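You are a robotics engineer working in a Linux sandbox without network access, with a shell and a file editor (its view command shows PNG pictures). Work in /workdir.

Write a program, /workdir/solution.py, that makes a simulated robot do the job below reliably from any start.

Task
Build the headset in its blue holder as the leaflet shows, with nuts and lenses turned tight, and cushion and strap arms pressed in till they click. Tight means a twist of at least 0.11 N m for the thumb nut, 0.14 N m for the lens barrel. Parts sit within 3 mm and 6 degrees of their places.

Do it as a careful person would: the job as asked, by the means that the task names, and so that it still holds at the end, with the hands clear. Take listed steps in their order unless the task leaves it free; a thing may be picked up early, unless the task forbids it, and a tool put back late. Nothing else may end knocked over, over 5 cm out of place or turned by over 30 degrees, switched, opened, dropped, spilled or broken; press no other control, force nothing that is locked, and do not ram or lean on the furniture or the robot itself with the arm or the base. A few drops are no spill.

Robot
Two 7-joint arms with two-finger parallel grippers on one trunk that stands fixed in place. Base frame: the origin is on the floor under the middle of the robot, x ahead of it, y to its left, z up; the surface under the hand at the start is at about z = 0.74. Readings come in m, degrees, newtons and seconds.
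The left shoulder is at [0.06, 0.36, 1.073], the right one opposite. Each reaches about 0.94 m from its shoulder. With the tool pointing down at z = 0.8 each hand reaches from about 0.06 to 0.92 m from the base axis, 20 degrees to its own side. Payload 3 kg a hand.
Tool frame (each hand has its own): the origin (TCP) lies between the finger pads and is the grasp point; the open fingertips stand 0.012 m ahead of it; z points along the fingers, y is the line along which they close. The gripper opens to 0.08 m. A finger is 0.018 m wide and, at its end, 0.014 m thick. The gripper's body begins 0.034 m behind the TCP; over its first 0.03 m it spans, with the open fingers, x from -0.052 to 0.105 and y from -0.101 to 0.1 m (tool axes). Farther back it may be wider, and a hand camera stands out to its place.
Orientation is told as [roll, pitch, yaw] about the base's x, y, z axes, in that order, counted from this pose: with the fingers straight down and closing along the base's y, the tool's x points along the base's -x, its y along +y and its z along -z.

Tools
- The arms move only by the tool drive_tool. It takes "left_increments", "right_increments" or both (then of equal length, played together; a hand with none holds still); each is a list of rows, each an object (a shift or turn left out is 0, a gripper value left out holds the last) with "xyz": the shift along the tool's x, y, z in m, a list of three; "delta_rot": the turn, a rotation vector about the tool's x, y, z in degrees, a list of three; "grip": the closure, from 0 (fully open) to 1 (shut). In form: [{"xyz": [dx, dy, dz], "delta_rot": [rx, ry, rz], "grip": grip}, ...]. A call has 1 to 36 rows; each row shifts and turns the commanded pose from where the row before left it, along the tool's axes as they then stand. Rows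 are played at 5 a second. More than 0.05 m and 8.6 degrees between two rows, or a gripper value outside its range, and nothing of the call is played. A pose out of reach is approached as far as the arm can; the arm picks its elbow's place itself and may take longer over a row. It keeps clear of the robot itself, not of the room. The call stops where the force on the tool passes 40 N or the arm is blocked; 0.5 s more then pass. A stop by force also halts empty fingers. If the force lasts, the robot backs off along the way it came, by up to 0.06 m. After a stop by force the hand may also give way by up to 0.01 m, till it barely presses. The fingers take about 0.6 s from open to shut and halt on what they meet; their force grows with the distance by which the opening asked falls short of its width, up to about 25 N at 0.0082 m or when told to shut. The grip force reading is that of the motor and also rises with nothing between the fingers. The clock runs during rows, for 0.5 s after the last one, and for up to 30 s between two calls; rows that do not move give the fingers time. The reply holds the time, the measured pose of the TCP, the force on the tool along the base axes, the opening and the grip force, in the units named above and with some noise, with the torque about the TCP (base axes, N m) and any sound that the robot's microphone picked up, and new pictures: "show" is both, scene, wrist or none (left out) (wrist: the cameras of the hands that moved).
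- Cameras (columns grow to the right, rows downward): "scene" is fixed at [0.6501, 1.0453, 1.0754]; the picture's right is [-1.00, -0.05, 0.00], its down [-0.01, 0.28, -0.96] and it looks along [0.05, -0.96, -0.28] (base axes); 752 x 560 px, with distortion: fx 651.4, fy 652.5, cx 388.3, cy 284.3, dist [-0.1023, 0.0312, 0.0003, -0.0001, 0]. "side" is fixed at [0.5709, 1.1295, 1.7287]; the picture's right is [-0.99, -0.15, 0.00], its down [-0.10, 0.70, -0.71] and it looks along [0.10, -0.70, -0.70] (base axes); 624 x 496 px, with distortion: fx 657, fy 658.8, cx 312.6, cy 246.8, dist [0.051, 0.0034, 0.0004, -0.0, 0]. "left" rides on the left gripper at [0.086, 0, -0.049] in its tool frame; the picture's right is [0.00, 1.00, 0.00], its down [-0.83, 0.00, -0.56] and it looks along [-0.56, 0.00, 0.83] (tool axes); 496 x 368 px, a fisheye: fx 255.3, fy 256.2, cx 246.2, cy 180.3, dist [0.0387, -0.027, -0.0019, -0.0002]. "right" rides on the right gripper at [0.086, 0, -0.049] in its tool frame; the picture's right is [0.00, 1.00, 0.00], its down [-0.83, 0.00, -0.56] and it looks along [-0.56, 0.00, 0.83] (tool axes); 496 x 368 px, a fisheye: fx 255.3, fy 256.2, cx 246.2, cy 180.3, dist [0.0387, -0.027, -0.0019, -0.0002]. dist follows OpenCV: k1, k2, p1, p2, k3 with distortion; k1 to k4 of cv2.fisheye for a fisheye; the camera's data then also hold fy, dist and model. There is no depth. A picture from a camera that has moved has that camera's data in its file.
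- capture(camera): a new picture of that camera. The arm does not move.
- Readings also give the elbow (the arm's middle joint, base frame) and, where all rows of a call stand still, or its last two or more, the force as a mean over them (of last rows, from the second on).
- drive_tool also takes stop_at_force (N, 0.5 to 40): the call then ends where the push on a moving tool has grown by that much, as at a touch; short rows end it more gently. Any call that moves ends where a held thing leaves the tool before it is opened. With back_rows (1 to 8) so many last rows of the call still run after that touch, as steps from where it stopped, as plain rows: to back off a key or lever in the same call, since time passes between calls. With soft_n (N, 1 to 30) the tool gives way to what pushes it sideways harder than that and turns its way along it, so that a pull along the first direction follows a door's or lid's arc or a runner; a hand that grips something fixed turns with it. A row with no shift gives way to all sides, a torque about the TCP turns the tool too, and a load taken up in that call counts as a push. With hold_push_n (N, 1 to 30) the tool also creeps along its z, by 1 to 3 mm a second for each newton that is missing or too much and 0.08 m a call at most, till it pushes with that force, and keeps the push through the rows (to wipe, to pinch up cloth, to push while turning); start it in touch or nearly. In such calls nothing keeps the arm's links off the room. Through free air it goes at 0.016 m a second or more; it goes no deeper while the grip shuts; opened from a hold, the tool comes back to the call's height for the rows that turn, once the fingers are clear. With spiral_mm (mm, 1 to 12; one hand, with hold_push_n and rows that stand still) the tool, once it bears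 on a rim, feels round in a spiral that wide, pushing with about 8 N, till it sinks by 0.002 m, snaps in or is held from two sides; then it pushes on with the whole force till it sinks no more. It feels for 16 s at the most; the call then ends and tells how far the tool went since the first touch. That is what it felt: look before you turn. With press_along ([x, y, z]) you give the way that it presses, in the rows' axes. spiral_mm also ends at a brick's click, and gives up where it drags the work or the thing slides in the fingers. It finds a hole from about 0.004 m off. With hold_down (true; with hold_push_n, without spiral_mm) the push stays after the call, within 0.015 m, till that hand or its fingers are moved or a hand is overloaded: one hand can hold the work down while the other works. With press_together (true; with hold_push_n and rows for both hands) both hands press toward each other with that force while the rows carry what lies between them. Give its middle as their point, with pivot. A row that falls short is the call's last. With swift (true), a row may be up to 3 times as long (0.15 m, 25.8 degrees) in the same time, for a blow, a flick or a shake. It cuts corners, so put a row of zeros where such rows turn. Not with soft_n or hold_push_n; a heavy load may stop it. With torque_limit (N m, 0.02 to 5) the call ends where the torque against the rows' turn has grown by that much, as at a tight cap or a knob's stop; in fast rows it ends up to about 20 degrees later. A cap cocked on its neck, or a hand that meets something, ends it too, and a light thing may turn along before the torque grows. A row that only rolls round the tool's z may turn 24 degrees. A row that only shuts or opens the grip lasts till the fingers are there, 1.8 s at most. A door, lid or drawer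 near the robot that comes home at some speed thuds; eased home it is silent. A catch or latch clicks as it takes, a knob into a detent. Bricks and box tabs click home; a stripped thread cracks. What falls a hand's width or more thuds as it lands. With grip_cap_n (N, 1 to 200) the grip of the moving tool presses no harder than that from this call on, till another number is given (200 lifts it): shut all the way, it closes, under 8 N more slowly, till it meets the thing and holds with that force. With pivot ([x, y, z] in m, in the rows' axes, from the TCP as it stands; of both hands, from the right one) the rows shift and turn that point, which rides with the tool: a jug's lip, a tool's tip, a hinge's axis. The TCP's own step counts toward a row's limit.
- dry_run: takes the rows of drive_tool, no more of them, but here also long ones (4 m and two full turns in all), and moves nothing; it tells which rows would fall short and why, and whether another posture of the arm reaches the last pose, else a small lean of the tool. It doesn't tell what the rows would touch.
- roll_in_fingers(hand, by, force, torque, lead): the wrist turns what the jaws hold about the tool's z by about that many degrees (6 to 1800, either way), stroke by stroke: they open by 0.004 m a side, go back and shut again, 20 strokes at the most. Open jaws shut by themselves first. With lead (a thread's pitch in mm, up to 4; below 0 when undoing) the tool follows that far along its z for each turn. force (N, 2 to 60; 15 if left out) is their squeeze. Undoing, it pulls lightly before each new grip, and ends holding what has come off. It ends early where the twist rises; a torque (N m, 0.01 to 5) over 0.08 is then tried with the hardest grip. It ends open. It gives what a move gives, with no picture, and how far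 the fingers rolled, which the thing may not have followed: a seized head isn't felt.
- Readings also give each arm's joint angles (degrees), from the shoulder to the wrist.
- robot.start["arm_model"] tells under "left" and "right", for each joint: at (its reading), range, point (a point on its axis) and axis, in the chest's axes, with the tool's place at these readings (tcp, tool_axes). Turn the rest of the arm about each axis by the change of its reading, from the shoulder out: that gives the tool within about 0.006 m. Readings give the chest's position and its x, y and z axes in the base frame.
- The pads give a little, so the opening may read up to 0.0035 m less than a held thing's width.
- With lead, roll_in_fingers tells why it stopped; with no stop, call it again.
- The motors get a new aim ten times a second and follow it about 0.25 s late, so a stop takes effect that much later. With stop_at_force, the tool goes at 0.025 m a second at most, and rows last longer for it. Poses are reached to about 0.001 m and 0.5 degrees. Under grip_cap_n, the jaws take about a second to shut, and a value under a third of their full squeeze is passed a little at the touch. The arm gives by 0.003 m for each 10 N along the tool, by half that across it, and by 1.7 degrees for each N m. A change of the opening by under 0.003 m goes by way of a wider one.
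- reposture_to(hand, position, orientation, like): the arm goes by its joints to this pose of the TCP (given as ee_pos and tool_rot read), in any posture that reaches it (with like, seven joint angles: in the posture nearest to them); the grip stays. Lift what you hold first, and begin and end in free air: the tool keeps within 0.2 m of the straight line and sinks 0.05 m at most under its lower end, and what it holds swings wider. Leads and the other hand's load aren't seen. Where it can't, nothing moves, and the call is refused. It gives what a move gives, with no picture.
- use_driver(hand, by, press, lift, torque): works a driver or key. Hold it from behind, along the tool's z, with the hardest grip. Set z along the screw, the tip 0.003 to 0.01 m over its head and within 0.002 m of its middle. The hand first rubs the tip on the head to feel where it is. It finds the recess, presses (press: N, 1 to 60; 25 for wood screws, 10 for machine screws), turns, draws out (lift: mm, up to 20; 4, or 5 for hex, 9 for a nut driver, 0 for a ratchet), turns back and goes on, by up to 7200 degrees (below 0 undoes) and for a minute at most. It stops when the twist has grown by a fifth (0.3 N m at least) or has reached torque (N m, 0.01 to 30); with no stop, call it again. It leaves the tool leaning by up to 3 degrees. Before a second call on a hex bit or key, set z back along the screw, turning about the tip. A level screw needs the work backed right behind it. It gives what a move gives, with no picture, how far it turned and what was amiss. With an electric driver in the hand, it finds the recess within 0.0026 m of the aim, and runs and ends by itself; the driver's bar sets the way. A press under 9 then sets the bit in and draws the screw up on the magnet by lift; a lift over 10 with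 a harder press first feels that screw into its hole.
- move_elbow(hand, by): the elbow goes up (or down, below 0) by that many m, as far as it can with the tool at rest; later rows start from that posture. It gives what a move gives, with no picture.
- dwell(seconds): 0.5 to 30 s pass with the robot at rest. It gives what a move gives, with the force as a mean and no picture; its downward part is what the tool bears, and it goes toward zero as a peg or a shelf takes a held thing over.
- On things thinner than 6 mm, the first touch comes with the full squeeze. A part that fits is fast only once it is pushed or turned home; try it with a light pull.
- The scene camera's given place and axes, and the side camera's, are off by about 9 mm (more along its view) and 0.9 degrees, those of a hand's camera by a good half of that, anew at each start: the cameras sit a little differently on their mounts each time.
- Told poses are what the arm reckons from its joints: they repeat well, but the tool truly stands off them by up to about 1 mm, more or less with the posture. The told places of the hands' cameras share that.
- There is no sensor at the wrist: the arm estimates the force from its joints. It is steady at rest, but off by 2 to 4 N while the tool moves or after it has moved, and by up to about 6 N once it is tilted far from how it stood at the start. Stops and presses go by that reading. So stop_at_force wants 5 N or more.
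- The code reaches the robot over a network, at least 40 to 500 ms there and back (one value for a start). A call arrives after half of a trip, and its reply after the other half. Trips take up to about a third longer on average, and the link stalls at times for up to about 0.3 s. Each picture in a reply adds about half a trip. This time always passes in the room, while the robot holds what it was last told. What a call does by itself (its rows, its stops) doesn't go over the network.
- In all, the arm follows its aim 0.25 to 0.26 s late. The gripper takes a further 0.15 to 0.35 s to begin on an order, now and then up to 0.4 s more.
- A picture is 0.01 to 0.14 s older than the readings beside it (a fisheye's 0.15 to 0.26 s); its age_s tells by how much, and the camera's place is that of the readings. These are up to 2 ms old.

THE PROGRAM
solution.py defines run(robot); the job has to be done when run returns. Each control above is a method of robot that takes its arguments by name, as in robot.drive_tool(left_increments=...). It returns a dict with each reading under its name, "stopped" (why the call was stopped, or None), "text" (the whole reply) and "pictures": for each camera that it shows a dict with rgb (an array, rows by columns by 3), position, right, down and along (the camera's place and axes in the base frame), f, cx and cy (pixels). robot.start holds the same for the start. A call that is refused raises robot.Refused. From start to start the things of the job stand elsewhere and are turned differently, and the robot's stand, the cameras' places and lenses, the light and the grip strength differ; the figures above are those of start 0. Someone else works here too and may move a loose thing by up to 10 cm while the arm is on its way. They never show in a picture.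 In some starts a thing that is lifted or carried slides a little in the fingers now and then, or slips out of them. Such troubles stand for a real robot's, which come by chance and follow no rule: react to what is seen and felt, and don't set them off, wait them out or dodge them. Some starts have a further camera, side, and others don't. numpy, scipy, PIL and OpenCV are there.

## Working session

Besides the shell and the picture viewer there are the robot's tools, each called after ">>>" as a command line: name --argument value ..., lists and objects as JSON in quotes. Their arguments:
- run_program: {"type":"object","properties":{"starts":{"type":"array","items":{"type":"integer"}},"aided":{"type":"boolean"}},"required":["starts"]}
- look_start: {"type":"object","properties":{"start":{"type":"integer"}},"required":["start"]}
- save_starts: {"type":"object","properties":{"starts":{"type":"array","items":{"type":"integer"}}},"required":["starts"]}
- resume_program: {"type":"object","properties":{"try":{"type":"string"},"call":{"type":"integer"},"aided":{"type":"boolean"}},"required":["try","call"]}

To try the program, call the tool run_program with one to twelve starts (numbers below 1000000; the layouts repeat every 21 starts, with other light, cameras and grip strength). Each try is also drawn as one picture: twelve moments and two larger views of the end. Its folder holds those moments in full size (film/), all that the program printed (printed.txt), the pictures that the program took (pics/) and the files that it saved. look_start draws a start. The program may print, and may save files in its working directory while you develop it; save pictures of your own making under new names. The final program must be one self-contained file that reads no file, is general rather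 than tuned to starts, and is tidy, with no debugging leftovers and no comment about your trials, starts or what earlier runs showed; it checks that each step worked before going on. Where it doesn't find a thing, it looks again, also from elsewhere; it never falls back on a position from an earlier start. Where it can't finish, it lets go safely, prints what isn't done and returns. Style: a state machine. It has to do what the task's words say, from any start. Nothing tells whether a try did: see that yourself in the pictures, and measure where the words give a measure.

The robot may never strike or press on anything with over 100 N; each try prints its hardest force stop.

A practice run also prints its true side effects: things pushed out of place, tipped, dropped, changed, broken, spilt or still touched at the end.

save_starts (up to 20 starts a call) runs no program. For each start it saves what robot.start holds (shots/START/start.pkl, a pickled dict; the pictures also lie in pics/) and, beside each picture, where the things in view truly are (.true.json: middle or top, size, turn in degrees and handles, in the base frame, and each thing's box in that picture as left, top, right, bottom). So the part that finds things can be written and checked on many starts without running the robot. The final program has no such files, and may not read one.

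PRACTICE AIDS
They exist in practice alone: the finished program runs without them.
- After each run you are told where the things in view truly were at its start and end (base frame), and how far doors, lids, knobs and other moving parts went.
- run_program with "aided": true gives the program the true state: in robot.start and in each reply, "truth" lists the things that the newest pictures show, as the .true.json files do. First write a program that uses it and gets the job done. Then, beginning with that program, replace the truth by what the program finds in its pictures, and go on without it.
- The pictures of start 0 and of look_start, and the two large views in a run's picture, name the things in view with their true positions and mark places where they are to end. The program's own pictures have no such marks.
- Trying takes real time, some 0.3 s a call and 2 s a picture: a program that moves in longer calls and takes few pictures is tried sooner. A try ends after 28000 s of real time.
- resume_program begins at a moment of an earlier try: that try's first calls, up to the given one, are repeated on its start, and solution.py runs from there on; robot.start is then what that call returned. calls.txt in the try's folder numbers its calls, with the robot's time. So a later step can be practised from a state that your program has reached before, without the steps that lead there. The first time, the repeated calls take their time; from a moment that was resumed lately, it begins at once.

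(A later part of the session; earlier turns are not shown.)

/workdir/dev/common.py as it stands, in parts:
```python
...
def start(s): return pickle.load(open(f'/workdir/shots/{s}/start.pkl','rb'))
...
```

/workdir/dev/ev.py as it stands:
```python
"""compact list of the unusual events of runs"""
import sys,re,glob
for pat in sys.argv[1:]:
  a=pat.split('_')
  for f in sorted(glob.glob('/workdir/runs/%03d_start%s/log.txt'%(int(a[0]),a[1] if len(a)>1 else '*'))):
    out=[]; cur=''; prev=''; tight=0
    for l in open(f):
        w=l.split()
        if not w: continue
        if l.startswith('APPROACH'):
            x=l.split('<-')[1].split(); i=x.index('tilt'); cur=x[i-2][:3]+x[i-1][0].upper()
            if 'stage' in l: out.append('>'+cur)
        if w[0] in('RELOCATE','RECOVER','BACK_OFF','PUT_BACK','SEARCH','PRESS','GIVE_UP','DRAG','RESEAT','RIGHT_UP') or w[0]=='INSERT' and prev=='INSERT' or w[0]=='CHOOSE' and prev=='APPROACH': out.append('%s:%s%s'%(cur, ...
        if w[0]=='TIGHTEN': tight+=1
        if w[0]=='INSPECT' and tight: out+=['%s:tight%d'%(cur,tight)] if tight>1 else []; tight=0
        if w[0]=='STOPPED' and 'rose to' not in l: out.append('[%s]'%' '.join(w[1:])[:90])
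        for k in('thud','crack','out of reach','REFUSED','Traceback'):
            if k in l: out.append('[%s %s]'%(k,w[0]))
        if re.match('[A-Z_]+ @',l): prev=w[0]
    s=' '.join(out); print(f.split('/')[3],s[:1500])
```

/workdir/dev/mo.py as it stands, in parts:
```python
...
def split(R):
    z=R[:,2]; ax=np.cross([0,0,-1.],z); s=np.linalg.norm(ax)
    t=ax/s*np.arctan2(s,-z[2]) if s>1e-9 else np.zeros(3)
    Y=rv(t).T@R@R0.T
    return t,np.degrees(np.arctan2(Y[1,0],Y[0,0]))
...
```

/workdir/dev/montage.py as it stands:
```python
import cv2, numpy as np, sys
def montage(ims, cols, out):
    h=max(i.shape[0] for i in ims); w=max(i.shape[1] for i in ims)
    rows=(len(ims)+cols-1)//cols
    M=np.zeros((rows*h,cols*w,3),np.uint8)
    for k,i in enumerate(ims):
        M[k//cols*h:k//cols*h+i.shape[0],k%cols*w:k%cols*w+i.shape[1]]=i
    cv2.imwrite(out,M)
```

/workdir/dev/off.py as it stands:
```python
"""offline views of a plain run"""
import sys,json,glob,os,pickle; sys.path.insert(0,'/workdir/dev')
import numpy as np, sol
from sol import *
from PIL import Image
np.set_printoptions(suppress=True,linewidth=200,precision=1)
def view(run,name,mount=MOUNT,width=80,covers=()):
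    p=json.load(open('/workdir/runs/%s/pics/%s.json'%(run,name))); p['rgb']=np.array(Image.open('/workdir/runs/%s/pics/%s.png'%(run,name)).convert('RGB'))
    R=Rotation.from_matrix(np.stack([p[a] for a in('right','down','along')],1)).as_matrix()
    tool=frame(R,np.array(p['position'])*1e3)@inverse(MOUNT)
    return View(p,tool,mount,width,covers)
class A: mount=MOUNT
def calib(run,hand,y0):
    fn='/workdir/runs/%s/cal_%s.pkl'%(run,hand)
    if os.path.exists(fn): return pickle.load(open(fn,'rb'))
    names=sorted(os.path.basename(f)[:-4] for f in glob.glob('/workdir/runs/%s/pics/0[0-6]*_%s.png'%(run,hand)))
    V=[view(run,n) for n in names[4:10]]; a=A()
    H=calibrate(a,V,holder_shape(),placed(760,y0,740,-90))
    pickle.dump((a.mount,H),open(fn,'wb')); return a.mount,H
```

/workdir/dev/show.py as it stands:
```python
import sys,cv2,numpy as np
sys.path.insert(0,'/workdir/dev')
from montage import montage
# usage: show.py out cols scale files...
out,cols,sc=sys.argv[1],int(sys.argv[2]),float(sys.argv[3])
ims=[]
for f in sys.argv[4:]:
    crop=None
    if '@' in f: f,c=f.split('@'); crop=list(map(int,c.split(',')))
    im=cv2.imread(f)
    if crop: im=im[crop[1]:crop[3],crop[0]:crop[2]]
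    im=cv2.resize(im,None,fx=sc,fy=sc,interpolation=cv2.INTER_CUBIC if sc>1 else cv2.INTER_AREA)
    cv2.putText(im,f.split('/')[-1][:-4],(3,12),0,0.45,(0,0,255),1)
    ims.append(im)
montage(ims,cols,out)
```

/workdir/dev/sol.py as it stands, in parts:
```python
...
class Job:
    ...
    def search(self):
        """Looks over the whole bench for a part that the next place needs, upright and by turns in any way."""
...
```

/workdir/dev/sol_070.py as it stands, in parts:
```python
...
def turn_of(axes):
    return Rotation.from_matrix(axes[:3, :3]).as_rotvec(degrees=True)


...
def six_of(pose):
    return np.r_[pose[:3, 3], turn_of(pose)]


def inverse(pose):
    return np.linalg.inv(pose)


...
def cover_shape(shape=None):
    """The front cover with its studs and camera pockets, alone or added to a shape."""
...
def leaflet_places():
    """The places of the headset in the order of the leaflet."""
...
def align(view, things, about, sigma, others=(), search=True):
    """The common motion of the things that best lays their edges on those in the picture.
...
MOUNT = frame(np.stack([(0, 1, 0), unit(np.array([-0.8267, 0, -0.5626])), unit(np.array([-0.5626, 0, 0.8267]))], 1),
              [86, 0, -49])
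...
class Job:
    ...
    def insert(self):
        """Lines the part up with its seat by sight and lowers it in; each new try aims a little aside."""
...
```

```bash
cd /workdir; grep -n "Thread\|thread" src/35_parts.py; sed -n 1,238p src/35_parts.py
```

```text
15:# How many degrees a thread takes to come home, and the twist in N m that proves it tight.
16:Thread = collections.namedtuple('Thread', 'angle torque')
94:    def __init__(self, name, shape, grasps, hover, proud=0.0, thread=None, rocks=False, spins=ANY_WAY):
96:        self.hover, self.proud, self.thread, self.rocks, self.spins = hover, proud, thread, rocks, spins
195:    return Kind('thumb nut', shape, grasps, 17, 5.0, Thread(2250, 0.135))
201:    return Kind('lens barrel', shape, grasps, 14, 2.0, Thread(90, 0.25))
# ---------------------------------------------------------------- the parts and their places

DOWN = np.diag([-1.0, 1.0, -1.0])
FINGER_TIP, FINGER_HALF = 12.0, 9.0
TILTS = (-20, -10, 0, 10, 20, 30, 40, 50)
MIDDLE, LENGTHWISE, CROSSWISE, ALL_ROUND = [(0, 0)], (90, 270), (0, 180), range(0, 360, 15)
SQUARE = LENGTHWISE + CROSSWISE
ON_FOOT, ON_END, ON_EDGE, ON_BACK = (0, 0, 0), (0, 90, 0), (90, 0, 0), (0, 180, 0)
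ANY_WAY = ON_FOOT, ON_END, ON_BACK

# The tool's pose in a part's frame, the width between the pads, what speaks against the grasp, and
# whether it is firm enough to fit the part with or only serves to move it. One for a part that has
# tipped over has a landing: the pose on the bench in which to let go, so that the part falls back.
Grasp = collections.namedtuple('Grasp', 'pose width cost firm landing', defaults=[None])
# How many degrees a thread takes to come home, and the twist in N m that proves it tight.
Thread = collections.namedtuple('Thread', 'angle torque')


def pinches(spots, yaws, width, floors, tilts=TILTS, best_tilt=15, cost=0.0, firm=True):
    """Grasps across a part at each spot, closing direction, fingertip height and lean of the tool."""
    grasps = []
    for (u, v), yaw, floor, tilt in itertools.product(spots, yaws, floors, tilts):
        c, s = math.cos(math.radians(tilt)), math.sin(math.radians(tilt))
        tool = frame(turn([0, tilt, 0]) @ DOWN, [3 * s, 0, floor + FINGER_TIP * c + FINGER_HALF * abs(s)])
        extra = abs(tilt - best_tilt) / 30 + 0.15 * (floor - floors[0])
        grasps.append(Grasp(placed(u, v, 0, yaw) @ tool, width, cost + extra, firm))
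    return grasps


def skewed(yaws, width, floor, spots=MIDDLE, skews=(15, 30)):
    """Grasps across a flat part that close at a slant to its sides, for when nothing else has room."""
    grasps = []
    for skew in skews:
        c, s = math.cos(math.radians(skew)), math.sin(math.radians(skew))
        slants = [yaw + way * skew for yaw in yaws for way in (-1, 1)]
        grasps += pinches(spots, slants, (width + 2 * FINGER_HALF * s) / c, (floor,), (0, 20, 40, 50),
                          cost=20 + skew / 5, firm=False)
    return grasps


def turning(shape, width, yaws, spin, landing, out, floor, tilts=(45, -25), closing=CROSSWISE):
    """Grasps, some way out from a part's middle, that turn it about the line along which they close.

    It lies turned by one angle about that line, and is let go at another. Where the two are the
    same, the part is only brought to where it can be turned.
    """
    grasps, cost = [], landing / 20 + 14 * (landing == spin)
    for yaw, tilt in itertools.product(yaws, tilts):
        lies, lands = (resting(shape, [0, angle, 0], yaw) for angle in (spin, landing))
        for grasp in pinches([(out, 0)], closing if landing == spin else (180 * (tilt < 0),), width,
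                             (floor, floor + 3), (tilt,), tilt):
            grasps.append(Grasp(inverse(lies) @ grasp.pose, width, 2 * grasp.cost + cost, False, lands))
    return grasps


def righting(shape, width, yaws, floor=1.5, out=0.0):
    """Grasps that tip a part from its side onto its foot, and from its back onto its side.

    A flat one is taken some way out, since it has to be turned farther to stay on its side.
    """
    from_back = (96, out, 1.5, (50, -25)) if out else (110, 2.5, 1.5)
    return (turning(shape, width, yaws, 90, 20, 2.5, floor) + turning(shape, width, yaws, 90, 90, 0, floor, (0, 30))
            + turning(shape, shape.height, yaws, 90, 90, 0, floor, (0, 30), LENGTHWISE)
            + turning(shape, width, yaws, 180, *from_back) + turning(shape, width, yaws, 180, 180, 0, 1.5, (0, 30)))


def overturning(shape, floor):
    """Grasps that stand a long plate up from its back, so far that it falls onto its foot."""
    return (turning(shape, 56, CROSSWISE, 180, 68, 68, floor, (50,))
            + [grasp for out in (0, 55) for grasp in turning(shape, 56, CROSSWISE, 180, 180, out, floor, (0, 30))])


def toppling(shape):
    """Grasps that lay a long part over when it stands on its edge."""
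    lies, lands = resting(shape, ON_EDGE), resting(shape, [61, 0, 0])
    return [Grasp(inverse(lies) @ grasp.pose, grasp.width, grasp.cost, False, lands)
            for grasp in pinches(grid(10, 0, 60, 0, 3, 1), (0, 180), shape.height, (16,), (0,))]


def round_grasps(width, floor):
    """Grasps of a round part from every side. Only an upright tool can screw it in."""
    return (pinches(MIDDLE, ALL_ROUND, width, (floor,), (0,), 0)
            + pinches(MIDDLE, ALL_ROUND, width, (floor,), (20, 30, 40, 50), 0, firm=False))


class Kind:
    """What parts of one sort share.

    hover is how far over its seat such a part is lined up, and proud how far over its seat it comes
    to bear before it is screwed or clicked home. One that rocks tips in the fingers at a light touch.
    spins are the ways it can lie after a fall.
    """

    def __init__(self, name, shape, grasps, hover, proud=0.0, thread=None, rocks=False, spins=ANY_WAY):
        self.name, self.shape, self.grasps = name, shape, grasps
        self.hover, self.proud, self.thread, self.rocks, self.spins = hover, proud, thread, rocks, spins


class Place:
    """A place in the headset: the kind of part it takes, and its seat in the headset's frame.

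    presses are the ways to set the fingertips on a part that has to click home there.
    """

    def __init__(self, name, kind, seat, presses=()):
        self.name, self.kind, self.seat, self.presses = name, kind, seat, presses
        self.filled = False


class Part:
    """A part that isn't fitted yet: where it was last seen, and the grasps that it may be taken with.

    refuted are the poses in which a hand came for it in vain since it was last held.
    """

    def __init__(self, kind):
        self.kind, self.pose, self.grasps, self.moves = kind, None, kind.grasps, 0
        self.refuted = []

    @property
    def middle(self):
        return apply(self.pose, self.kind.shape.middle)

    @property
    def tipped(self):
        return tilt_of(self.pose) > 60

    def fit_grasps(self):
        return self.grasps if self.tipped else [grasp for grasp in self.grasps if grasp.landing is None]

    def distrust(self, failed):
        """Counts a failure against a grasp and those that are much like it."""
        def alike(grasp):
            return distance(grasp.pose, failed.pose) < 8 and grasp.pose[:3, 1] @ failed.pose[:3, 1] > 0.95

        self.grasps = [grasp._replace(cost=grasp.cost + 2 * alike(grasp)) for grasp in self.grasps]


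def camera_kind():
    shape = camera_shape()
    grasps = pinches(MIDDLE, SQUARE, 16, (6, 8, 11)) + skewed(SQUARE, 16, 6) + righting(shape, 16, SQUARE)
    return Kind('camera module', shape, grasps, 14)


def board_kind():
    shape = board_shape()
    grasps = (pinches(MIDDLE, LENGTHWISE, 16, (4.5, 6)) + pinches(MIDDLE, CROSSWISE, 32, (6.5,), cost=2.0, firm=False)
              + overturning(shape, 2.5))
    return Kind('main board', shape, grasps, 49, spins=(ON_FOOT, ON_BACK))


def battery_kind():
    shape = battery_shape()
    grasps = (pinches([(-11, 0), (11, 0)], CROSSWISE, 36, (4.7,), cost=0.2) + pinches(MIDDLE, CROSSWISE, 36, (4.7,))
              + pinches(MIDDLE, LENGTHWISE, 48, (4.7,)) + skewed(CROSSWISE, 36, 2.5)
              + righting(shape, 36, CROSSWISE, 26, 15) + righting(shape, 48, LENGTHWISE, 18, 13))
    return Kind('battery', shape, grasps, 9, spins=(*ANY_WAY, ON_EDGE))


def fan_kind():
    shape = fan_shape()
    grasps = (pinches([(-11, 0), (11, 0)], CROSSWISE, 40, (4.7,), cost=0.3) + pinches(MIDDLE, SQUARE, 40, (4.7,))
              + pinches([(0, -11), (0, 11)], LENGTHWISE, 40, (4.7,), cost=0.3) + skewed(SQUARE, 40, 2.5)
              + righting(shape, 40, SQUARE, 20, 13))
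    return Kind('fan', shape, grasps, 9)


def carrier_kind():
    shape = carrier_shape()
    grasps = (pinches(MIDDLE, CROSSWISE, 56, (6.5,))
              + pinches([(-20, 0), (20, 0)], CROSSWISE, 56, (8,), cost=2.0, firm=False)
              + pinches([(-45, 0), (45, 0), (-70, 0), (70, 0)], CROSSWISE, 56, (7,), cost=4.0, firm=False)
              + pinches(MIDDLE, LENGTHWISE, 19, (14.8,), cost=5.0, firm=False)
              + overturning(shape, 1.0))
    return Kind('screen carrier', shape, grasps, 47, rocks=True, spins=(ON_FOOT, ON_BACK))


def screen_kind():
    shape = screen_shape()
    grasps = pinches(MIDDLE, SQUARE, 44, (4.5,)) + skewed(SQUARE, 44, 2.5) + righting(shape, 44, SQUARE, 24, 14)
    return Kind('eye screen', shape, grasps, 9)


def housing_kind():
    on_walls = (0, 46.5), (-45, -46.5), (45, -46.5)
    grasps = (pinches([(0, EYE[1])], LENGTHWISE, 25, (21.5,), best_tilt=0)
              + pinches(on_walls, CROSSWISE, 3, (27.5,), best_tilt=0, cost=5.0, firm=False)
              + pinches([(-98, 0), (98, 0)], LENGTHWISE, 18, (27.5,), best_tilt=0, cost=6.0, firm=False))
    return Kind('visor housing', housing_shape(), grasps, 24, spins=(ON_FOOT,))


def nut_kind():
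    shape = nut_shape()
    grasps = round_grasps(16, 9.4) + righting(shape, 16, ALL_ROUND)
    return Kind('thumb nut', shape, grasps, 17, 5.0, Thread(2250, 0.135))


def lens_kind():
    shape = lens_shape()
    grasps = round_grasps(49, 11) + righting(shape, 49, ALL_ROUND, 16.5, 7)
    return Kind('lens barrel', shape, grasps, 14, 2.0, Thread(90, 0.25))


def cushion_kind():
    grasps = (pinches([(0, 41)], CROSSWISE, 13, (15, 20), best_tilt=0)
              + pinches([(-85, 0), (85, 0)], LENGTHWISE, 13, (35,), best_tilt=0, cost=2.0))
    return Kind('face cushion', cushion_shape(), grasps, 24, 1.2, spins=(ON_FOOT,))


def strap_kind():
    shape = strap_shape()
    grasps = (pinches([(20, 0), (30, 0), (40, 0)], (0,), 24.5, (2,), (40, 45, 50), best_tilt=45)
              + pinches([(5, 0), (-12, 0), (22, 0)], CROSSWISE, 24.5, (3, 7.2), (0, 20), 0, firm=False)
              + pinches([(-30, 0), (37, 0), (50, 0)], CROSSWISE, 24.5, (3, 7.2), (0, 20, 40), 0, 1.5, False)
              + pinches([(-50, 0)], CROSSWISE, 18, (3,), (0, 20, 40), 0, 3.0, False)
              + skewed(CROSSWISE, 24.5, 3, ((-10, 0), (30, 0)), (20, 40)) + toppling(shape))
    return Kind('strap arm', shape, grasps, 26, 1.5, spins=(ON_FOOT, ON_EDGE, (0, -90, 0)))


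def leaflet_places():
    """The places of the headset in the order of the leaflet."""
    camera, screen, nut, lens, strap = camera_kind(), screen_kind(), nut_kind(), lens_kind(), strap_kind()
    sides = (('left', -1), ('right', 1))
    standing = frame(turn([0, -90, 0]), [-SOCKET + 5.6, 0, 91.5])
    return [
        *(Place(f'{name} camera module', camera, placed(side * POCKET[0], POCKET[1], 12)) for name, side in sides),
        Place('main board', board_kind(), placed(0, PLATE, 15.4)),
        Place('fan', fan_kind(), placed(BAY, PLATE, 17.9)),
        Place('battery', battery_kind(), placed(-BAY, PLATE, 17.6)),
        Place('screen carrier', carrier_kind(), placed(0, PLATE, 17.6)),
        *(Place(f'{name} eye screen', screen, placed(side * EYE[0], EYE[1], 32.3)) for name, side in sides),
        Place('visor housing', housing_kind(), placed(0, 0, 21.4)),
        *(Place(f'{name} thumb nut', nut, placed(side * STUD, 0, 47.5)) for name, side in sides),
        *(Place(f'{name} lens barrel', lens, placed(side * EYE[0], EYE[1], 45.9)) for name, side in sides),
        Place('face cushion', cushion_kind(), placed(0, 0, 50.7),
              pinches(MIDDLE, (38, 142, 218, 322), 80, (89,), (0, 10, 20), 0)),
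        *(Place(f'{name} strap arm', strap, placed(yaw=90 + 90 * side) @ standing,
                pinches([(side * SOCKET, 0)], SQUARE, 0, (152,), (0, 10, 20), 0)) for name, side in sides)]
```

```bash
cd /workdir; cat > solution.py <<'P'
def run(robot):
    print(robot.start['text'][:1500])
    for cam in 'left','scene':
        r=robot.capture(camera=cam)
        T=r.get('truth'); T=T['things'] if isinstance(T,dict) else T
        print([(t['name'],t['centre'],t['yaw'],t['tilt']) for t in T or [] if 'nut' in t['name'] or 'housing' in t['name']])
    r=robot.roll_in_fingers(hand='left',by=55,force=25,torque=0.135)
    print(r['text'][:1500])
    for cam in 'left','scene':
        r=robot.capture(camera=cam)
        T=r.get('truth'); T=T['things'] if isinstance(T,dict) else T
        print([(t['name'],t['centre'],t['yaw'],t['tilt']) for t in T or [] if 'nut' in t['name'] or 'housing' in t['name']])
P
```

```text
(no output)
```

>>> resume_program --try "070_start123" --call 271 --aided true

```text
start 123: the program ran to its end; ended at 663 s after 5 calls; force stops 0; side effects: hs housing is still touched; picture: runs/072_start123/film.png
truly, at the start (base frame, m): main board middle [0.76, 0.482, 0.746], turned 101.0 degrees; flat battery middle [0.713, 0.289, 0.745], turned 22.0 degrees; cooling fan middle [0.623, 0.553, 0.745], turned 135.0 degrees; screen carrier middle [0.876, 0.446, 0.749], turned -83.0 degrees; visor housing middle [0.839, -0.159, 0.757], turned -88.0 degrees; camera module middle [0.838, 0.266, 0.748], turned 169.0 degrees; eye screen middle [0.859, 0.147, 0.745], turned -146.0 degrees; camera module middle [0.814, 0.324, 0.748], turned -133.0 degrees; eye screen middle [0.626, 0.26, 0.745], turned 41.0 degrees;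 thumb nut middle [0.772, -0.367, 0.748], turned -41.0 degrees; lens barrel middle [0.654, -0.023, 0.751], turned 53.0 degrees; strap arm middle [0.586, 0.131, 0.745], turned 77.0 degrees; thumb nut middle [0.578, -0.022, 0.748], turned -106.0 degrees; lens barrel middle [0.604, -0.19, 0.751], turned -95.0 degrees; strap arm middle [0.66, 0.139, 0.745], turned -76.0 degrees; face cushion middle [0.71, -0.184, 0.767], turned -85.0 degrees
truly, at the end (base frame, m): main board middle [0.855, 0.161, 0.775], turned -14.0 degrees; flat battery middle [0.817, 0.171, 0.771], turned 166.0 degrees; cooling fan middle [0.892, 0.153, 0.78], turned -104.0 degrees; screen carrier middle [0.854, 0.162, 0.78], turned -14.0 degrees; visor housing middle [0.852, 0.157, 0.792], turned -14.0 degrees; camera module middle [0.888, 0.113, 0.786], turned -104.0 degrees; eye screen middle [0.822, 0.173, 0.786], turned 166.0 degrees; camera module middle [0.8, 0.134, 0.772], turned -104.0 degrees; eye screen middle [0.884, 0.157, 0.794], turned 76.0 degrees; thumb nut middle [0.772, -0.367, 0.748], turned -41.0 degrees; lens barrel middle [0.654, -0.023, 0.751], turned 53.0 degrees; strap arm middle [0.586, 0.131, 0.745], turned 77.0 degrees; thumb nut middle [0.78, 0.177, 0.801], turned -174.0 degrees; lens barrel middle [0.604, -0.19, 0.751], turned -95.0 degrees; strap arm middle [0.608, 0.329, 0.745], turned -151.0 degrees; face cushion middle [0.71, -0.184, 0.767], turned -85.0 degrees
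t: 659.2
left_ee_pos: [0.7619, 0.1806, 0.8088]
left_tool_rot: [0.2, 0.3, -21.6]
left_ft_force: [1.5, 0.3, 0.9]
left_torque: [0.26, 0.0, -0.13]
left_width: 0.0213
left_grasp_force: 0.8
left_joint angles: [10.9, 50.5, 4.5, 81.4, -5.0, 48.5, -4.6]
left_elbow: [0.35, 0.2979, 1.211]
right_ee_pos: [0.5983, -0.6597, 1.0199]
right_tool_rot: [0.0, 0.0, 0.0]
right_ft_force: [-0.6, 0.0, 0.1]
right_torque: [-0.14, 0.01, 0.16]
right_width: 0.0354
right_grasp_force: 0.1
right_joint angles: [-24.3, 14.4, -5.2, 107.4, 1.5, 58.2, -30.1]
right_elbow: [0.201, -0.432, 1.359]
left joints allow a turn about the tool's z of: [220.0, -140.0]
chest position: [-0.0, 0.0, 1.0731]
chest axes: [[1.0, 0.0, 0.0], [0.0, 1.0, 0.0], [0.0, 0.0, 1.0]]
[('visor housing', [0.848, 0.165, 0.794], -10.0, 10), ('thumb nut', [0.772, -0.367, 0.748], -41.0, 0), ('thumb nut', [0.775, 0.178, 0.8], -170.0, 10)]
[('visor housing', [0.848, 0.165, 0.794], -10.0, 10), ('thumb nut', [0.772, -0.367, 0.748], -41.0, 0), ('thumb nut', [0.775, 0.178, 0.8], -170.0, 10)]
t: 662.2
left_ee_pos: [0.7618, 0.1797, 0.8112]
left_tool_rot: [-0.4, 0.1, -21.7]
left_ft_force: [-1.1, 1.1, 0.7]
left_mean force: [-0.69, 1.65, 1.44]
left_torque: [0.05, -0.03, -0.19]
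left_width: 0.0
left_grasp_force: 7.7
left_joint angles: [10.5, 50.3, 4.9, 81.5, -4.6, 48.5, -5.0]
left_elbow: [0.3489, 0.2991, 1.212]
right_ee_pos: [0.5983, -0.6598, 1.0199]
right_tool_rot: [0.0, 0.0, 0.0]
right_ft_force: [-0.6, -0.1, 0.1]
right_mean force: [-0.12, -0.05, -0.01]
right_torque: [-0.14, 0.01, 0.14]
right_width: 0.0354
right_grasp_force: 0.0
right_joint angles: [-24.3, 14.4, -5.2, 107.4, 1.5, 58.2, -30.1]
right_elbow: [0.201, -0.432, 1.359]
chest position: [-0.0, -0.0001, 1.0731]
chest axes: [[1.0, 0.0, 0.0], [0.0, 1.0, 0.0001], [0.0, -0.0001, 1.0]]
fingers rolled: 0.0
strokes: 0
stopped: the grip shut on nothing
[('visor housing', [0.852, 0.157, 0.793], -14.0, 9), ('thumb nut', [0.772, -0.367, 0.748], -41.0, 0), ('thumb nut', [0.78, 0.177, 0.801], -174.0, 9)]
[('visor housing', [0.852, 0.157, 0.793], -14.0, 9), ('thumb nut', [0.772, -0.367, 0.748], -41.0, 0), ('thumb nut', [0.78, 0.177, 0.801], -174.0, 9)]
```

```bash
cd /workdir; cp dev/sol_070.py solution.py; cat > /tmp/a.py <<'P'
import sys; sys.path.insert(0,'/workdir/dev')
from off import *
run='070_start123'
m,H=calib(run,'left',100)
print(six_of(inverse(MOUNT)@m),six_of(H))
pl=leaflet_places(); hs=[p for p in pl if p.name=='visor housing'][0]; nut=[p for p in pl if p.name=='left thumb nut'][0]
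for n,w in (('288_left',14),('291_left',14),('304_left',14.7),('307_left',14.7),('311_left',14.7)):
    v=view(run,n,m,w)
    P=H@hs.seat
    f=align(v,[(hs.kind.shape,P)],P,(2,2,2,1,1,1),[(nut.kind.shape,H@nut.seat)])
    g=align(v,[(nut.kind.shape,H@nut.seat)],H@nut.seat,(2,2,3,.5,.5,.01),[(hs.kind.shape,P)])
    h=align(v,[(cover_shape(),H)],H,(2,2,2,.3,.3,1),[(hs.kind.shape,P)])
    print(n,v.tool[:3,3],'housing',round(f.support,2),f.count,(f.change@P)[:3,3],turn_of(f.change),'nut',round(g.support,2),(g.change@H@nut.seat)[:3,3],'holder',round(h.support,2),(h.change@H)[:3,3])
P
python3 /tmp/a.py; ls runs/071_start123/pics | grep -E "^(29|30|31|32|33|34)" | grep png | tr '\n' ' '; grep -n "mounts" runs/071_start123/log.txt
```

```text
[-5.3  2.8  2.3  0.1  0.1  0.4] [759.4 100.5 740.    0.    0.  -89.7]
288_left [761.  172.8 832.8] housing 0.57 367 [761.  102.1 761. ] [-0.1  0.2 -0.3] nut 0.2 [759.3 173.6 787.6] holder 0.22 [760.  103.7 738.4]
291_left [760.6 173.9 813.4] housing 0.55 278 [761.4 102.1 760.9] [ 0.1  0.3 -0.2] nut 0.74 [760.8 172.9 791. ] holder 0.18 [760.8 103.7 738.5]
304_left [761.3 174.  809.3] housing 0.57 388 [759.5 101.7 761.8] [-0.4  0.4 -0.1] nut 0.8 [759.1 174.3 787.5] holder 0.38 [762.  100.  738.9]
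307_left [761.3 174.7 809.4] housing 0.57 388 [759.4 101.3 762.4] [-0.8  0.3 -0.5] nut 0.8 [759.3 174.9 786.9] holder 0.32 [761.6 100.2 737.7]
311_left [761.4 175.4 809.9] housing 0.56 386 [759.  101.5 764.1] [-1.8  0.4 -0.1] nut 0.76 [758.8 175.8 787.7] holder 0.38 [761.2 100.4 739.1]
292_right.png 296_right.png 298_right.png 301_right.png 304_right.png 308_right.png 312_left.png 316_left.png 319_left.png 322_left.png 335_left.png 341_left.png 344_right.png 348_right.png 23:  mounts ['[-5.72 2.49 2.78 0.14 0.15 0.32]', '[2.36 -5.07 -0.29 0.43 0.81 -0.28]'] holder [759.50 100.73 740.00 0.00 0.00 -89.58]
```

```bash
cd /workdir; cat > /tmp/b.py <<'P'
import glob,re,numpy as np
np.set_printoptions(suppress=True,linewidth=200,precision=1)
rows=[]
for fn in sorted(glob.glob('runs/0[5-7]*/log.txt')):
    L=open(fn).read().split('\n')
    for i,l in enumerate(L):
        if l.startswith('RUN_DOWN'):
            P=[];F=[];j=i+1;H=[]
            while j<len(L) and not L[j].startswith('TIGHTEN') and L[j].startswith(' '):
                m=re.match(r'\s+#\d+ \d+s [LR] \d+r\s+\[([^]]*)\] \[([^]]*)\] w([\d.]+) F \[([^]]*)\] Tz (\S+)',L[j])
                if m: P.append([float(x) for x in m[1].split()]);F.append([float(x) for x in m[4].split()]+[float(m[5])])
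                m=re.search(r'thumb nut sup (\S+) n\d+ \[(\S+) (\S+) (\S+)',L[j])
                if m: H.append(float(m[4]))
                j+=1
            if j+1>=len(L) or not P: continue
            m=re.match(r'\s+#\d+ \d+s [LR] \d+r\s+\[([^]]*)\]',L[j+1])
            if not m: continue
            q=np.array([float(x) for x in m[1].split()]);P=np.array(P);F=np.array(F)
            rows.append((np.linalg.norm((q-P[0])[:2]),fn[5:17],len(P),(q-P[0])[:2],(P[-1]-P[0])[:2],F[-1],np.abs(F[:,:2]).max(),H))
print(len(rows)); 
from collections import Counter
print(Counter(r[2] for r in rows))
for r in sorted(rows,key=lambda r:-r[0])[:25]: print('%.1f'%r[0],*r[1:])
print(np.percentile([r[0] for r in rows],[50,75,90]))
P
python3 /tmp/b.py; ls runs/072_start123/film runs/072_start123/pics
```

```text
100
Counter({9: 92, 11: 7, 14: 1})
3.9 054_start101 9 [-0.6 -3.9] [-0.5 -1. ] [1.9 8.3 0.  0.2] 8.3 [-1.27]
3.4 066_start119 9 [1.2 3.2] [0.1 0. ] [ 0.  -4.2  0.1 -0.1] 5.8 [-0.09]
3.4 054_start101 9 [-0.2 -3.4] [-0.3 -0.2] [-2.7  6.4 -0.4  0.1] 6.4 [-0.87]
3.3 061_start100 11 [0.3 3.3] [0.1 0.1] [-2.  -5.9  2.2  0.3] 7.1 [0.64, 0.45]
3.2 055_start85/ 11 [0.4 3.2] [ 0.9 -0.8] [ 1.2 -5.9  0.2  0. ] 7.6 [0.5, 0.76]
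3.2 060_start88/ 11 [0.8 3.1] [-0.3 -0.1] [-1.4 -6.6  1.5 -0. ] 7.6 [0.4, 0.51]
3.2 055_start81/ 9 [0.  3.2] [ 0.3 -0.1] [ 1.4 -5.3 -0.4  0. ] 5.8 [-0.11]
3.2 060_start89/ 9 [1.1 3. ] [ 1.1 -0.3] [ 1.4 -5.8  0.7 -0. ] 5.9 [-0.0]
3.1 066_start115 14 [0.4 3.1] [ 0.1 -0.3] [ 2.  -7.1 -2.2  0.2] 8.5 [1.8, 1.1, 1.08]
3.0 054_start102 9 [1.7 2.5] [ 0.7 -0.3] [-0.9 -4.5 -0.7  0.2] 5.3 [-0.14]
2.9 053_start71/ 11 [0.4 2.9] [ 0.1 -0.2] [ 1.5 -7.2 -0.5  0.2] 7.2 [0.77, 0.77]
2.9 061_start101 9 [1.5 2.5] [0.9 0.2] [ 0.9 -6.1 -0.8  0. ] 6.2 [-0.01]
2.7 061_start100 11 [0.8 2.6] [ 0.7 -1. ] [-0.3 -7.2 -2.8  0. ] 7.2 [0.19, 0.61]
2.6 055_start84/ 9 [-0.6 -2.5] [-0.2  0.6] [-1.   5.7  1.4 -0.1] 5.7 [-1.31]
2.4 060_start92/ 9 [-0.4  2.4] [-0.2 -0.2] [ 0.8 -5.   2.2 -0. ] 7.7 [-0.37]
2.2 064_start100 9 [-0.7 -2.1] [-0.1  0.1] [1.4 2.7 0.6 0. ] 4.7 [-1.38]
1.9 064_start99/ 9 [0.7 1.8] [0.7 0.1] [-0.8 -3.4  1.4  0.3] 5.1 [-0.89]
1.8 061_start100 9 [1.1 1.4] [0.7 0. ] [-5.8 -5.1  4.3  0.1] 5.8 [-0.9]
1.7 055_start84/ 9 [0.4 1.7] [-0.1  0. ] [-0.4 -4.9  2.7  0. ] 4.9 [0.01]
1.7 055_start79/ 9 [0.9 1.4] [ 0.4 -0.1] [ 3.3 -4.8  1.6  0.2] 5.9 [-0.12]
1.6 064_start101 9 [-1.2 -1. ] [-0.1 -0.6] [ 2.4  4.1 -3.5  0.1] 4.4 [-0.55]
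1.5 060_start91/ 9 [-0.4  1.4] [-0.1  0.5] [ 0.1  0.7  0.7 -0.3] 3.1 [-0.55]
1.4 071_start129 9 [-0.1  1.4] [ 0.2 -0.1] [ 0.2 -5.5 -0.8  0. ] 5.5 [-1.79]
1.4 071_start130 9 [-0.5  1.3] [-0.2  0.5] [ 0.4  2.  -1.5 -0. ] 2.8 [-0.87]
1.4 064_start97/ 9 [-1.1 -0.8] [ 0.1 -0.6] [-0.9 -1.4 -0.4 -0.1] 3.3 [-1.45]
[0.8 1.3 2.9]
runs/072_start123/film:
00_0s.png
01_25s.png
02_55s.png
03_116s.png
04_146s.png
05_183s.png
06_249s.png
07_312s.png
08_390s.png
09_482s.png
10_602s.png
11_663s.png

runs/072_start123/pics:
315_left.json
315_left.png
316_scene.json
316_scene.png
318_left.json
318_left.png
319_scene.json
319_scene.png
```

View /workdir/runs/070_start129/film.png

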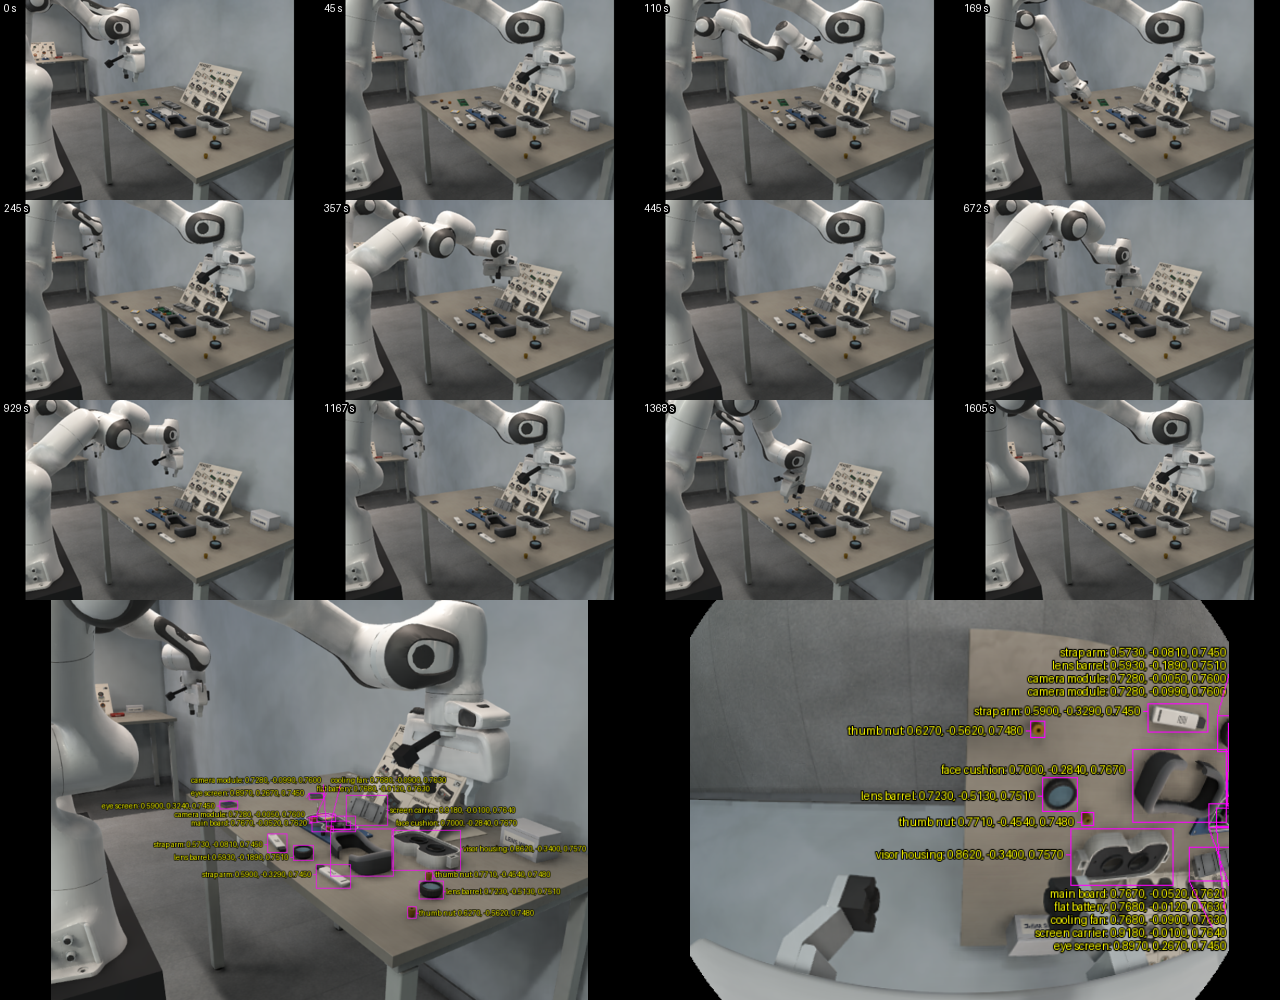

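```bash
cd /workdir; ls runs/070_start129/pics | grep png | sed 's/.png//' | tr '\n' ' '; echo; wc -l runs/070_start129/calls.txt; python3 dev/ev.py 71 | sed 's/\[stopped in row[^]]*\]/[slip]/g' | cut -c1-900; grep -n "^APPROACH" runs/071_start129/log.txt | head -14
```

```text
000_left 000_right 000_scene 000_side 004_right 007_right 009_right 012_right 014_right 017_right 019_right 022_right 024_right 028_left 031_left 033_left 036_left 038_left 041_left 044_left 047_left 050_left 052_left 055_left 059_right 064_right 075_left 080_left 082_left 086_left 090_left 092_left 097_left 099_left 103_left 107_left 109_left 114_left 116_left 119_left 123_left 127_left 131_right 135_right 139_right 142_right 146_right 148_right 153_right 156_right 163_right 171_right 181_left 185_right 187_right 191_left 193_left 195_left 198_right 200_right 203_right 206_left 208_left 210_left 214_right 216_right 218_right 222_left 224_left 226_left 229_left 231_left 233_left 236_left 238_left 240_left 244_right 246_right 248_right 251_right 253_right 255_right 258_right 260_right 262_right 265_right 267_right 269_right 272_right 274_right 276_right 284_right 286_right 288_right 291_right 293_right 295_right 303_right 305_right 307_right 309_right 311_right 314_right 321_right 323_right 326_right 328_right 330_right 332_right 340_right 342_right 344_right 346_right 348_right 350_right 358_right 360_right 362_right 364_right 366_right 369_right 372_left 374_left 376_left 379_right 381_right 383_right 386_left 388_left 390_left 394_right 396_right 398_right 401_left 403_left 405_left 407_left 409_left 412_left 414_left 416_left 418_left 421_right 424_right 426_right 428_right 430_right 432_right 434_right 436_right 439_right 441_right 443_right 445_right 448_left 450_left 453_left 456_right 458_right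 460_right 462_right 464_right 466_right 468_right 470_right 474_left 476_left 478_left 481_right 483_right 485_right 488_left 490_left 492_left 495_right 497_right 499_right 
447 runs/070_start129/calls.txt
071_start123 >scrL >armL boaL:relocate@93 >carL [slip] scrL:recover@202 >scrL >nutR nutL:tight2 cusL:press@397
071_start129 >carL >armR >scrL >nutR cusR:press@359
071_start130 >scrL >armR >carL >scrL nutL:tight3 cusR:press@359 [slip] armL:recover@374 >armR
32:APPROACH @38 left camera module <- screen carrier left tilt 40 stage cost 6.5 open 33 [879.7 67.9 740.0 90.7 0.0]
50:APPROACH @51 left camera module <- strap arm right tilt 0 stage cost 0.9 open 38.5 [653.3 -60.7 740.0 -97.2 0.0]
68:APPROACH @64 left camera module <- camera module left tilt 30 final cost 1.1 open 30 [672.4 253.3 740.0 94.4 0.0]
99:APPROACH @80 right camera module <- camera module left tilt 20 final cost 1.2 open 30 [643.1 322.5 740.0 117.0 0.0]
129:APPROACH @95 main board <- main board left tilt 20 final cost 1.3 open 30 [759.2 235.1 740.0 -107.6 0.0]
165:APPROACH @113 fan <- fan right tilt 0 final cost 1.6 open 54 [604.8 178.2 740.0 -0.8 0.0]
197:APPROACH @130 battery <- battery right tilt 10 final cost 2.4 open 50 [623.9 71.2 740.0 129.9 0.0]
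228:APPROACH @146 screen carrier <- screen carrier left tilt 20 final cost 2.7 open 70 [770.0 390.2 740.0 0.0 0.0]
269:APPROACH @167 left eye screen <- eye screen left tilt 20 final cost 2.1 open 58 [590.1 323.5 740.0 7.1 0.0]
300:APPROACH @183 right eye screen <- eye screen left tilt 30 stage cost 4.1 open 58 [898.2 265.6 740.0 73.4 0.0]
317:APPROACH @195 right eye screen <- eye screen right tilt 20 final cost 1.9 open 58 [710.5 129.7 740.0 120.0 0.0]
353:APPROACH @216 visor housing <- visor housing right tilt 20 final cost 1.5 open 39 [861.5 -341.2 740.0 -90.7 0.0]
389:APPROACH @234 left thumb nut <- thumb nut right tilt 0 stage cost 0.6 open 30 [771.6 -454.5 740.0 -0.0 0.0]
406:APPROACH @246 left thumb nut <- thumb nut left tilt 0 final cost 0.6 open 30 [630.1 -110.0 740.0 -0.0 0.0]
```

```bash
cd /workdir; P=runs/070_start129/pics; python3 dev/show.py v/a.png 4 1.0 $P/052_left.png $P/055_left.png $P/059_right.png $P/064_right.png $P/075_left.png $P/080_left.png $P/082_left.png $P/086_left.png $P/119_left.png $P/131_right.png $P/146_right.png $P/163_right.png $P/171_right.png $P/181_left.png $P/185_right.png $P/191_left.png; sed -n 36,70p runs/070_start129/calls.txt | tr '\n' ';'; sed -n 32,49p runs/071_start129/log.txt | cut -c1-250
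```

```text
36 103.2 s capture;37 110.4 s drive_tool;38 110.5 s capture;39 114.9 s drive_tool;40 115.0 s capture;41 117.3 s drive_tool;42 117.4 s capture;43 130.9 s drive_tool;44 136.5 s drive_tool;45 136.6 s capture;46 137.9 s drive_tool;47 139.9 s drive_tool;48 141.5 s drive_tool;49 141.6 s capture;50 146.9 s drive_tool;51 148.1 s drive_tool;52 150.3 s drive_tool;53 151.3 s drive_tool;54 152.7 s drive_tool;55 154.1 s drive_tool;56 159.1 s drive_tool;57 165.5 s drive_tool;58 165.6 s capture;59 166.9 s drive_tool;60 168.9 s drive_tool;61 170.3 s drive_tool;62 170.4 s capture;63 176.4 s drive_tool;64 176.5 s capture;65 177.7 s drive_tool;66 180.1 s drive_tool;67 180.2 s capture;68 181.3 s drive_tool;69 182.9 s drive_tool;70 184.3 s drive_tool;APPROACH @38 left camera module <- screen carrier left tilt 40 stage cost 6.5 open 33 [879.7 67.9 740.0 90.7 0.0]
  #39 106s L 14r  [877.7 68.3 815.1] [0.3 40.2 -179.2] w33.0 F [1.5 0.2 -1.0] Tz 0.08 q[13 71 10 56 -55 23 -120] 
     fit p40 screen carrier sup 0.65 n222 [-0.10 -0.27 0.01 0.00 0.00 -0.06]
     fit p40 screen carrier sup 0.65 n222 [-0.10 -0.27 0.01 0.00 0.00 -0.06]
PICK @40
  #41 108s L 3r  [877.7 68.3 791.9] [-0.1 39.8 -179.4] w33.0 F [2.9 -1.6 0.2] Tz 0.19 q[14 74 10 52 -55 23 -121] 
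  #42 110s L 7r saf=8.0 [877.9 67.9 770.0] [-0.1 39.8 -179.4] w33.0 F [2.9 -1.3 -1.5] Tz 0.17 q[14 78 10 48 -54 23 -121] 
  #43 111s L 2r  [877.8 67.9 769.9] [-0.1 39.8 -179.4] w17.7 F [2.8 -1.6 -1.5] Tz 0.21 q[14 78 10 48 -54 23 -121] 
     fit p44 screen carrier sup 0.71 n279 [0.08 0.27 -0.06 0.01 0.01 -0.08]
SET_DOWN @44
  #45 119s L 36r  [797.7 307.4 840.6] pg[87.81 48.38 79.39 47.24 14.61 -52.72] w17.7 F [0.5 -0.5 0.4] Tz -0.07 q[-19 50 23 87 21 39 2] 
  #46 122s L 12r  [769.9 391.1 803.1] pg[0.66 0.01 33.13 0.30 0.21 0.04] w17.7 F [1.3 1.0 -0.2] Tz -0.01 q[-20 56 12 77 33 61 58] 
  #47 124s L 5r saf=12.0 [770.3 392.0 788.7] pg[-0.19 0.21 18.73 -0.08 0.11 0.12] w17.7 F [1.8 -0.7 -0.6] Tz 0.01 q[-20 58 12 76 33 61 58] 
  #48 126s L 8r saf=8.0 [770.2 391.9 770.3] pg[-0.09 0.11 0.33 -0.08 0.11 0.02] w17.7 F [1.7 0.0 4.3] Tz -0.10 q[-19 60 12 74 33 60 58] 
  #49 127s L 2r  [770.1 392.0 770.3] pg[-0.19 0.01 0.33 -0.08 0.11 0.02] w17.7 F [1.3 0.0 2.5] Tz -0.06 q[-19 60 12 74 33 60 57] 
  #50 129s L 2r  [770.1 392.0 770.3] [0.0 39.7 90.1] w28.8 F [1.4 0.4 1.1] Tz -0.11 q[-19 60 12 74 33 60 58] 
  #51 130s L 4r  [769.7 392.6 814.9] [0.0 39.7 90.1] w28.8 F [1.4 -0.1 0.9] Tz -0.21 q[-20 54 12 77 33 62 59] 
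CHOOSE @51
```

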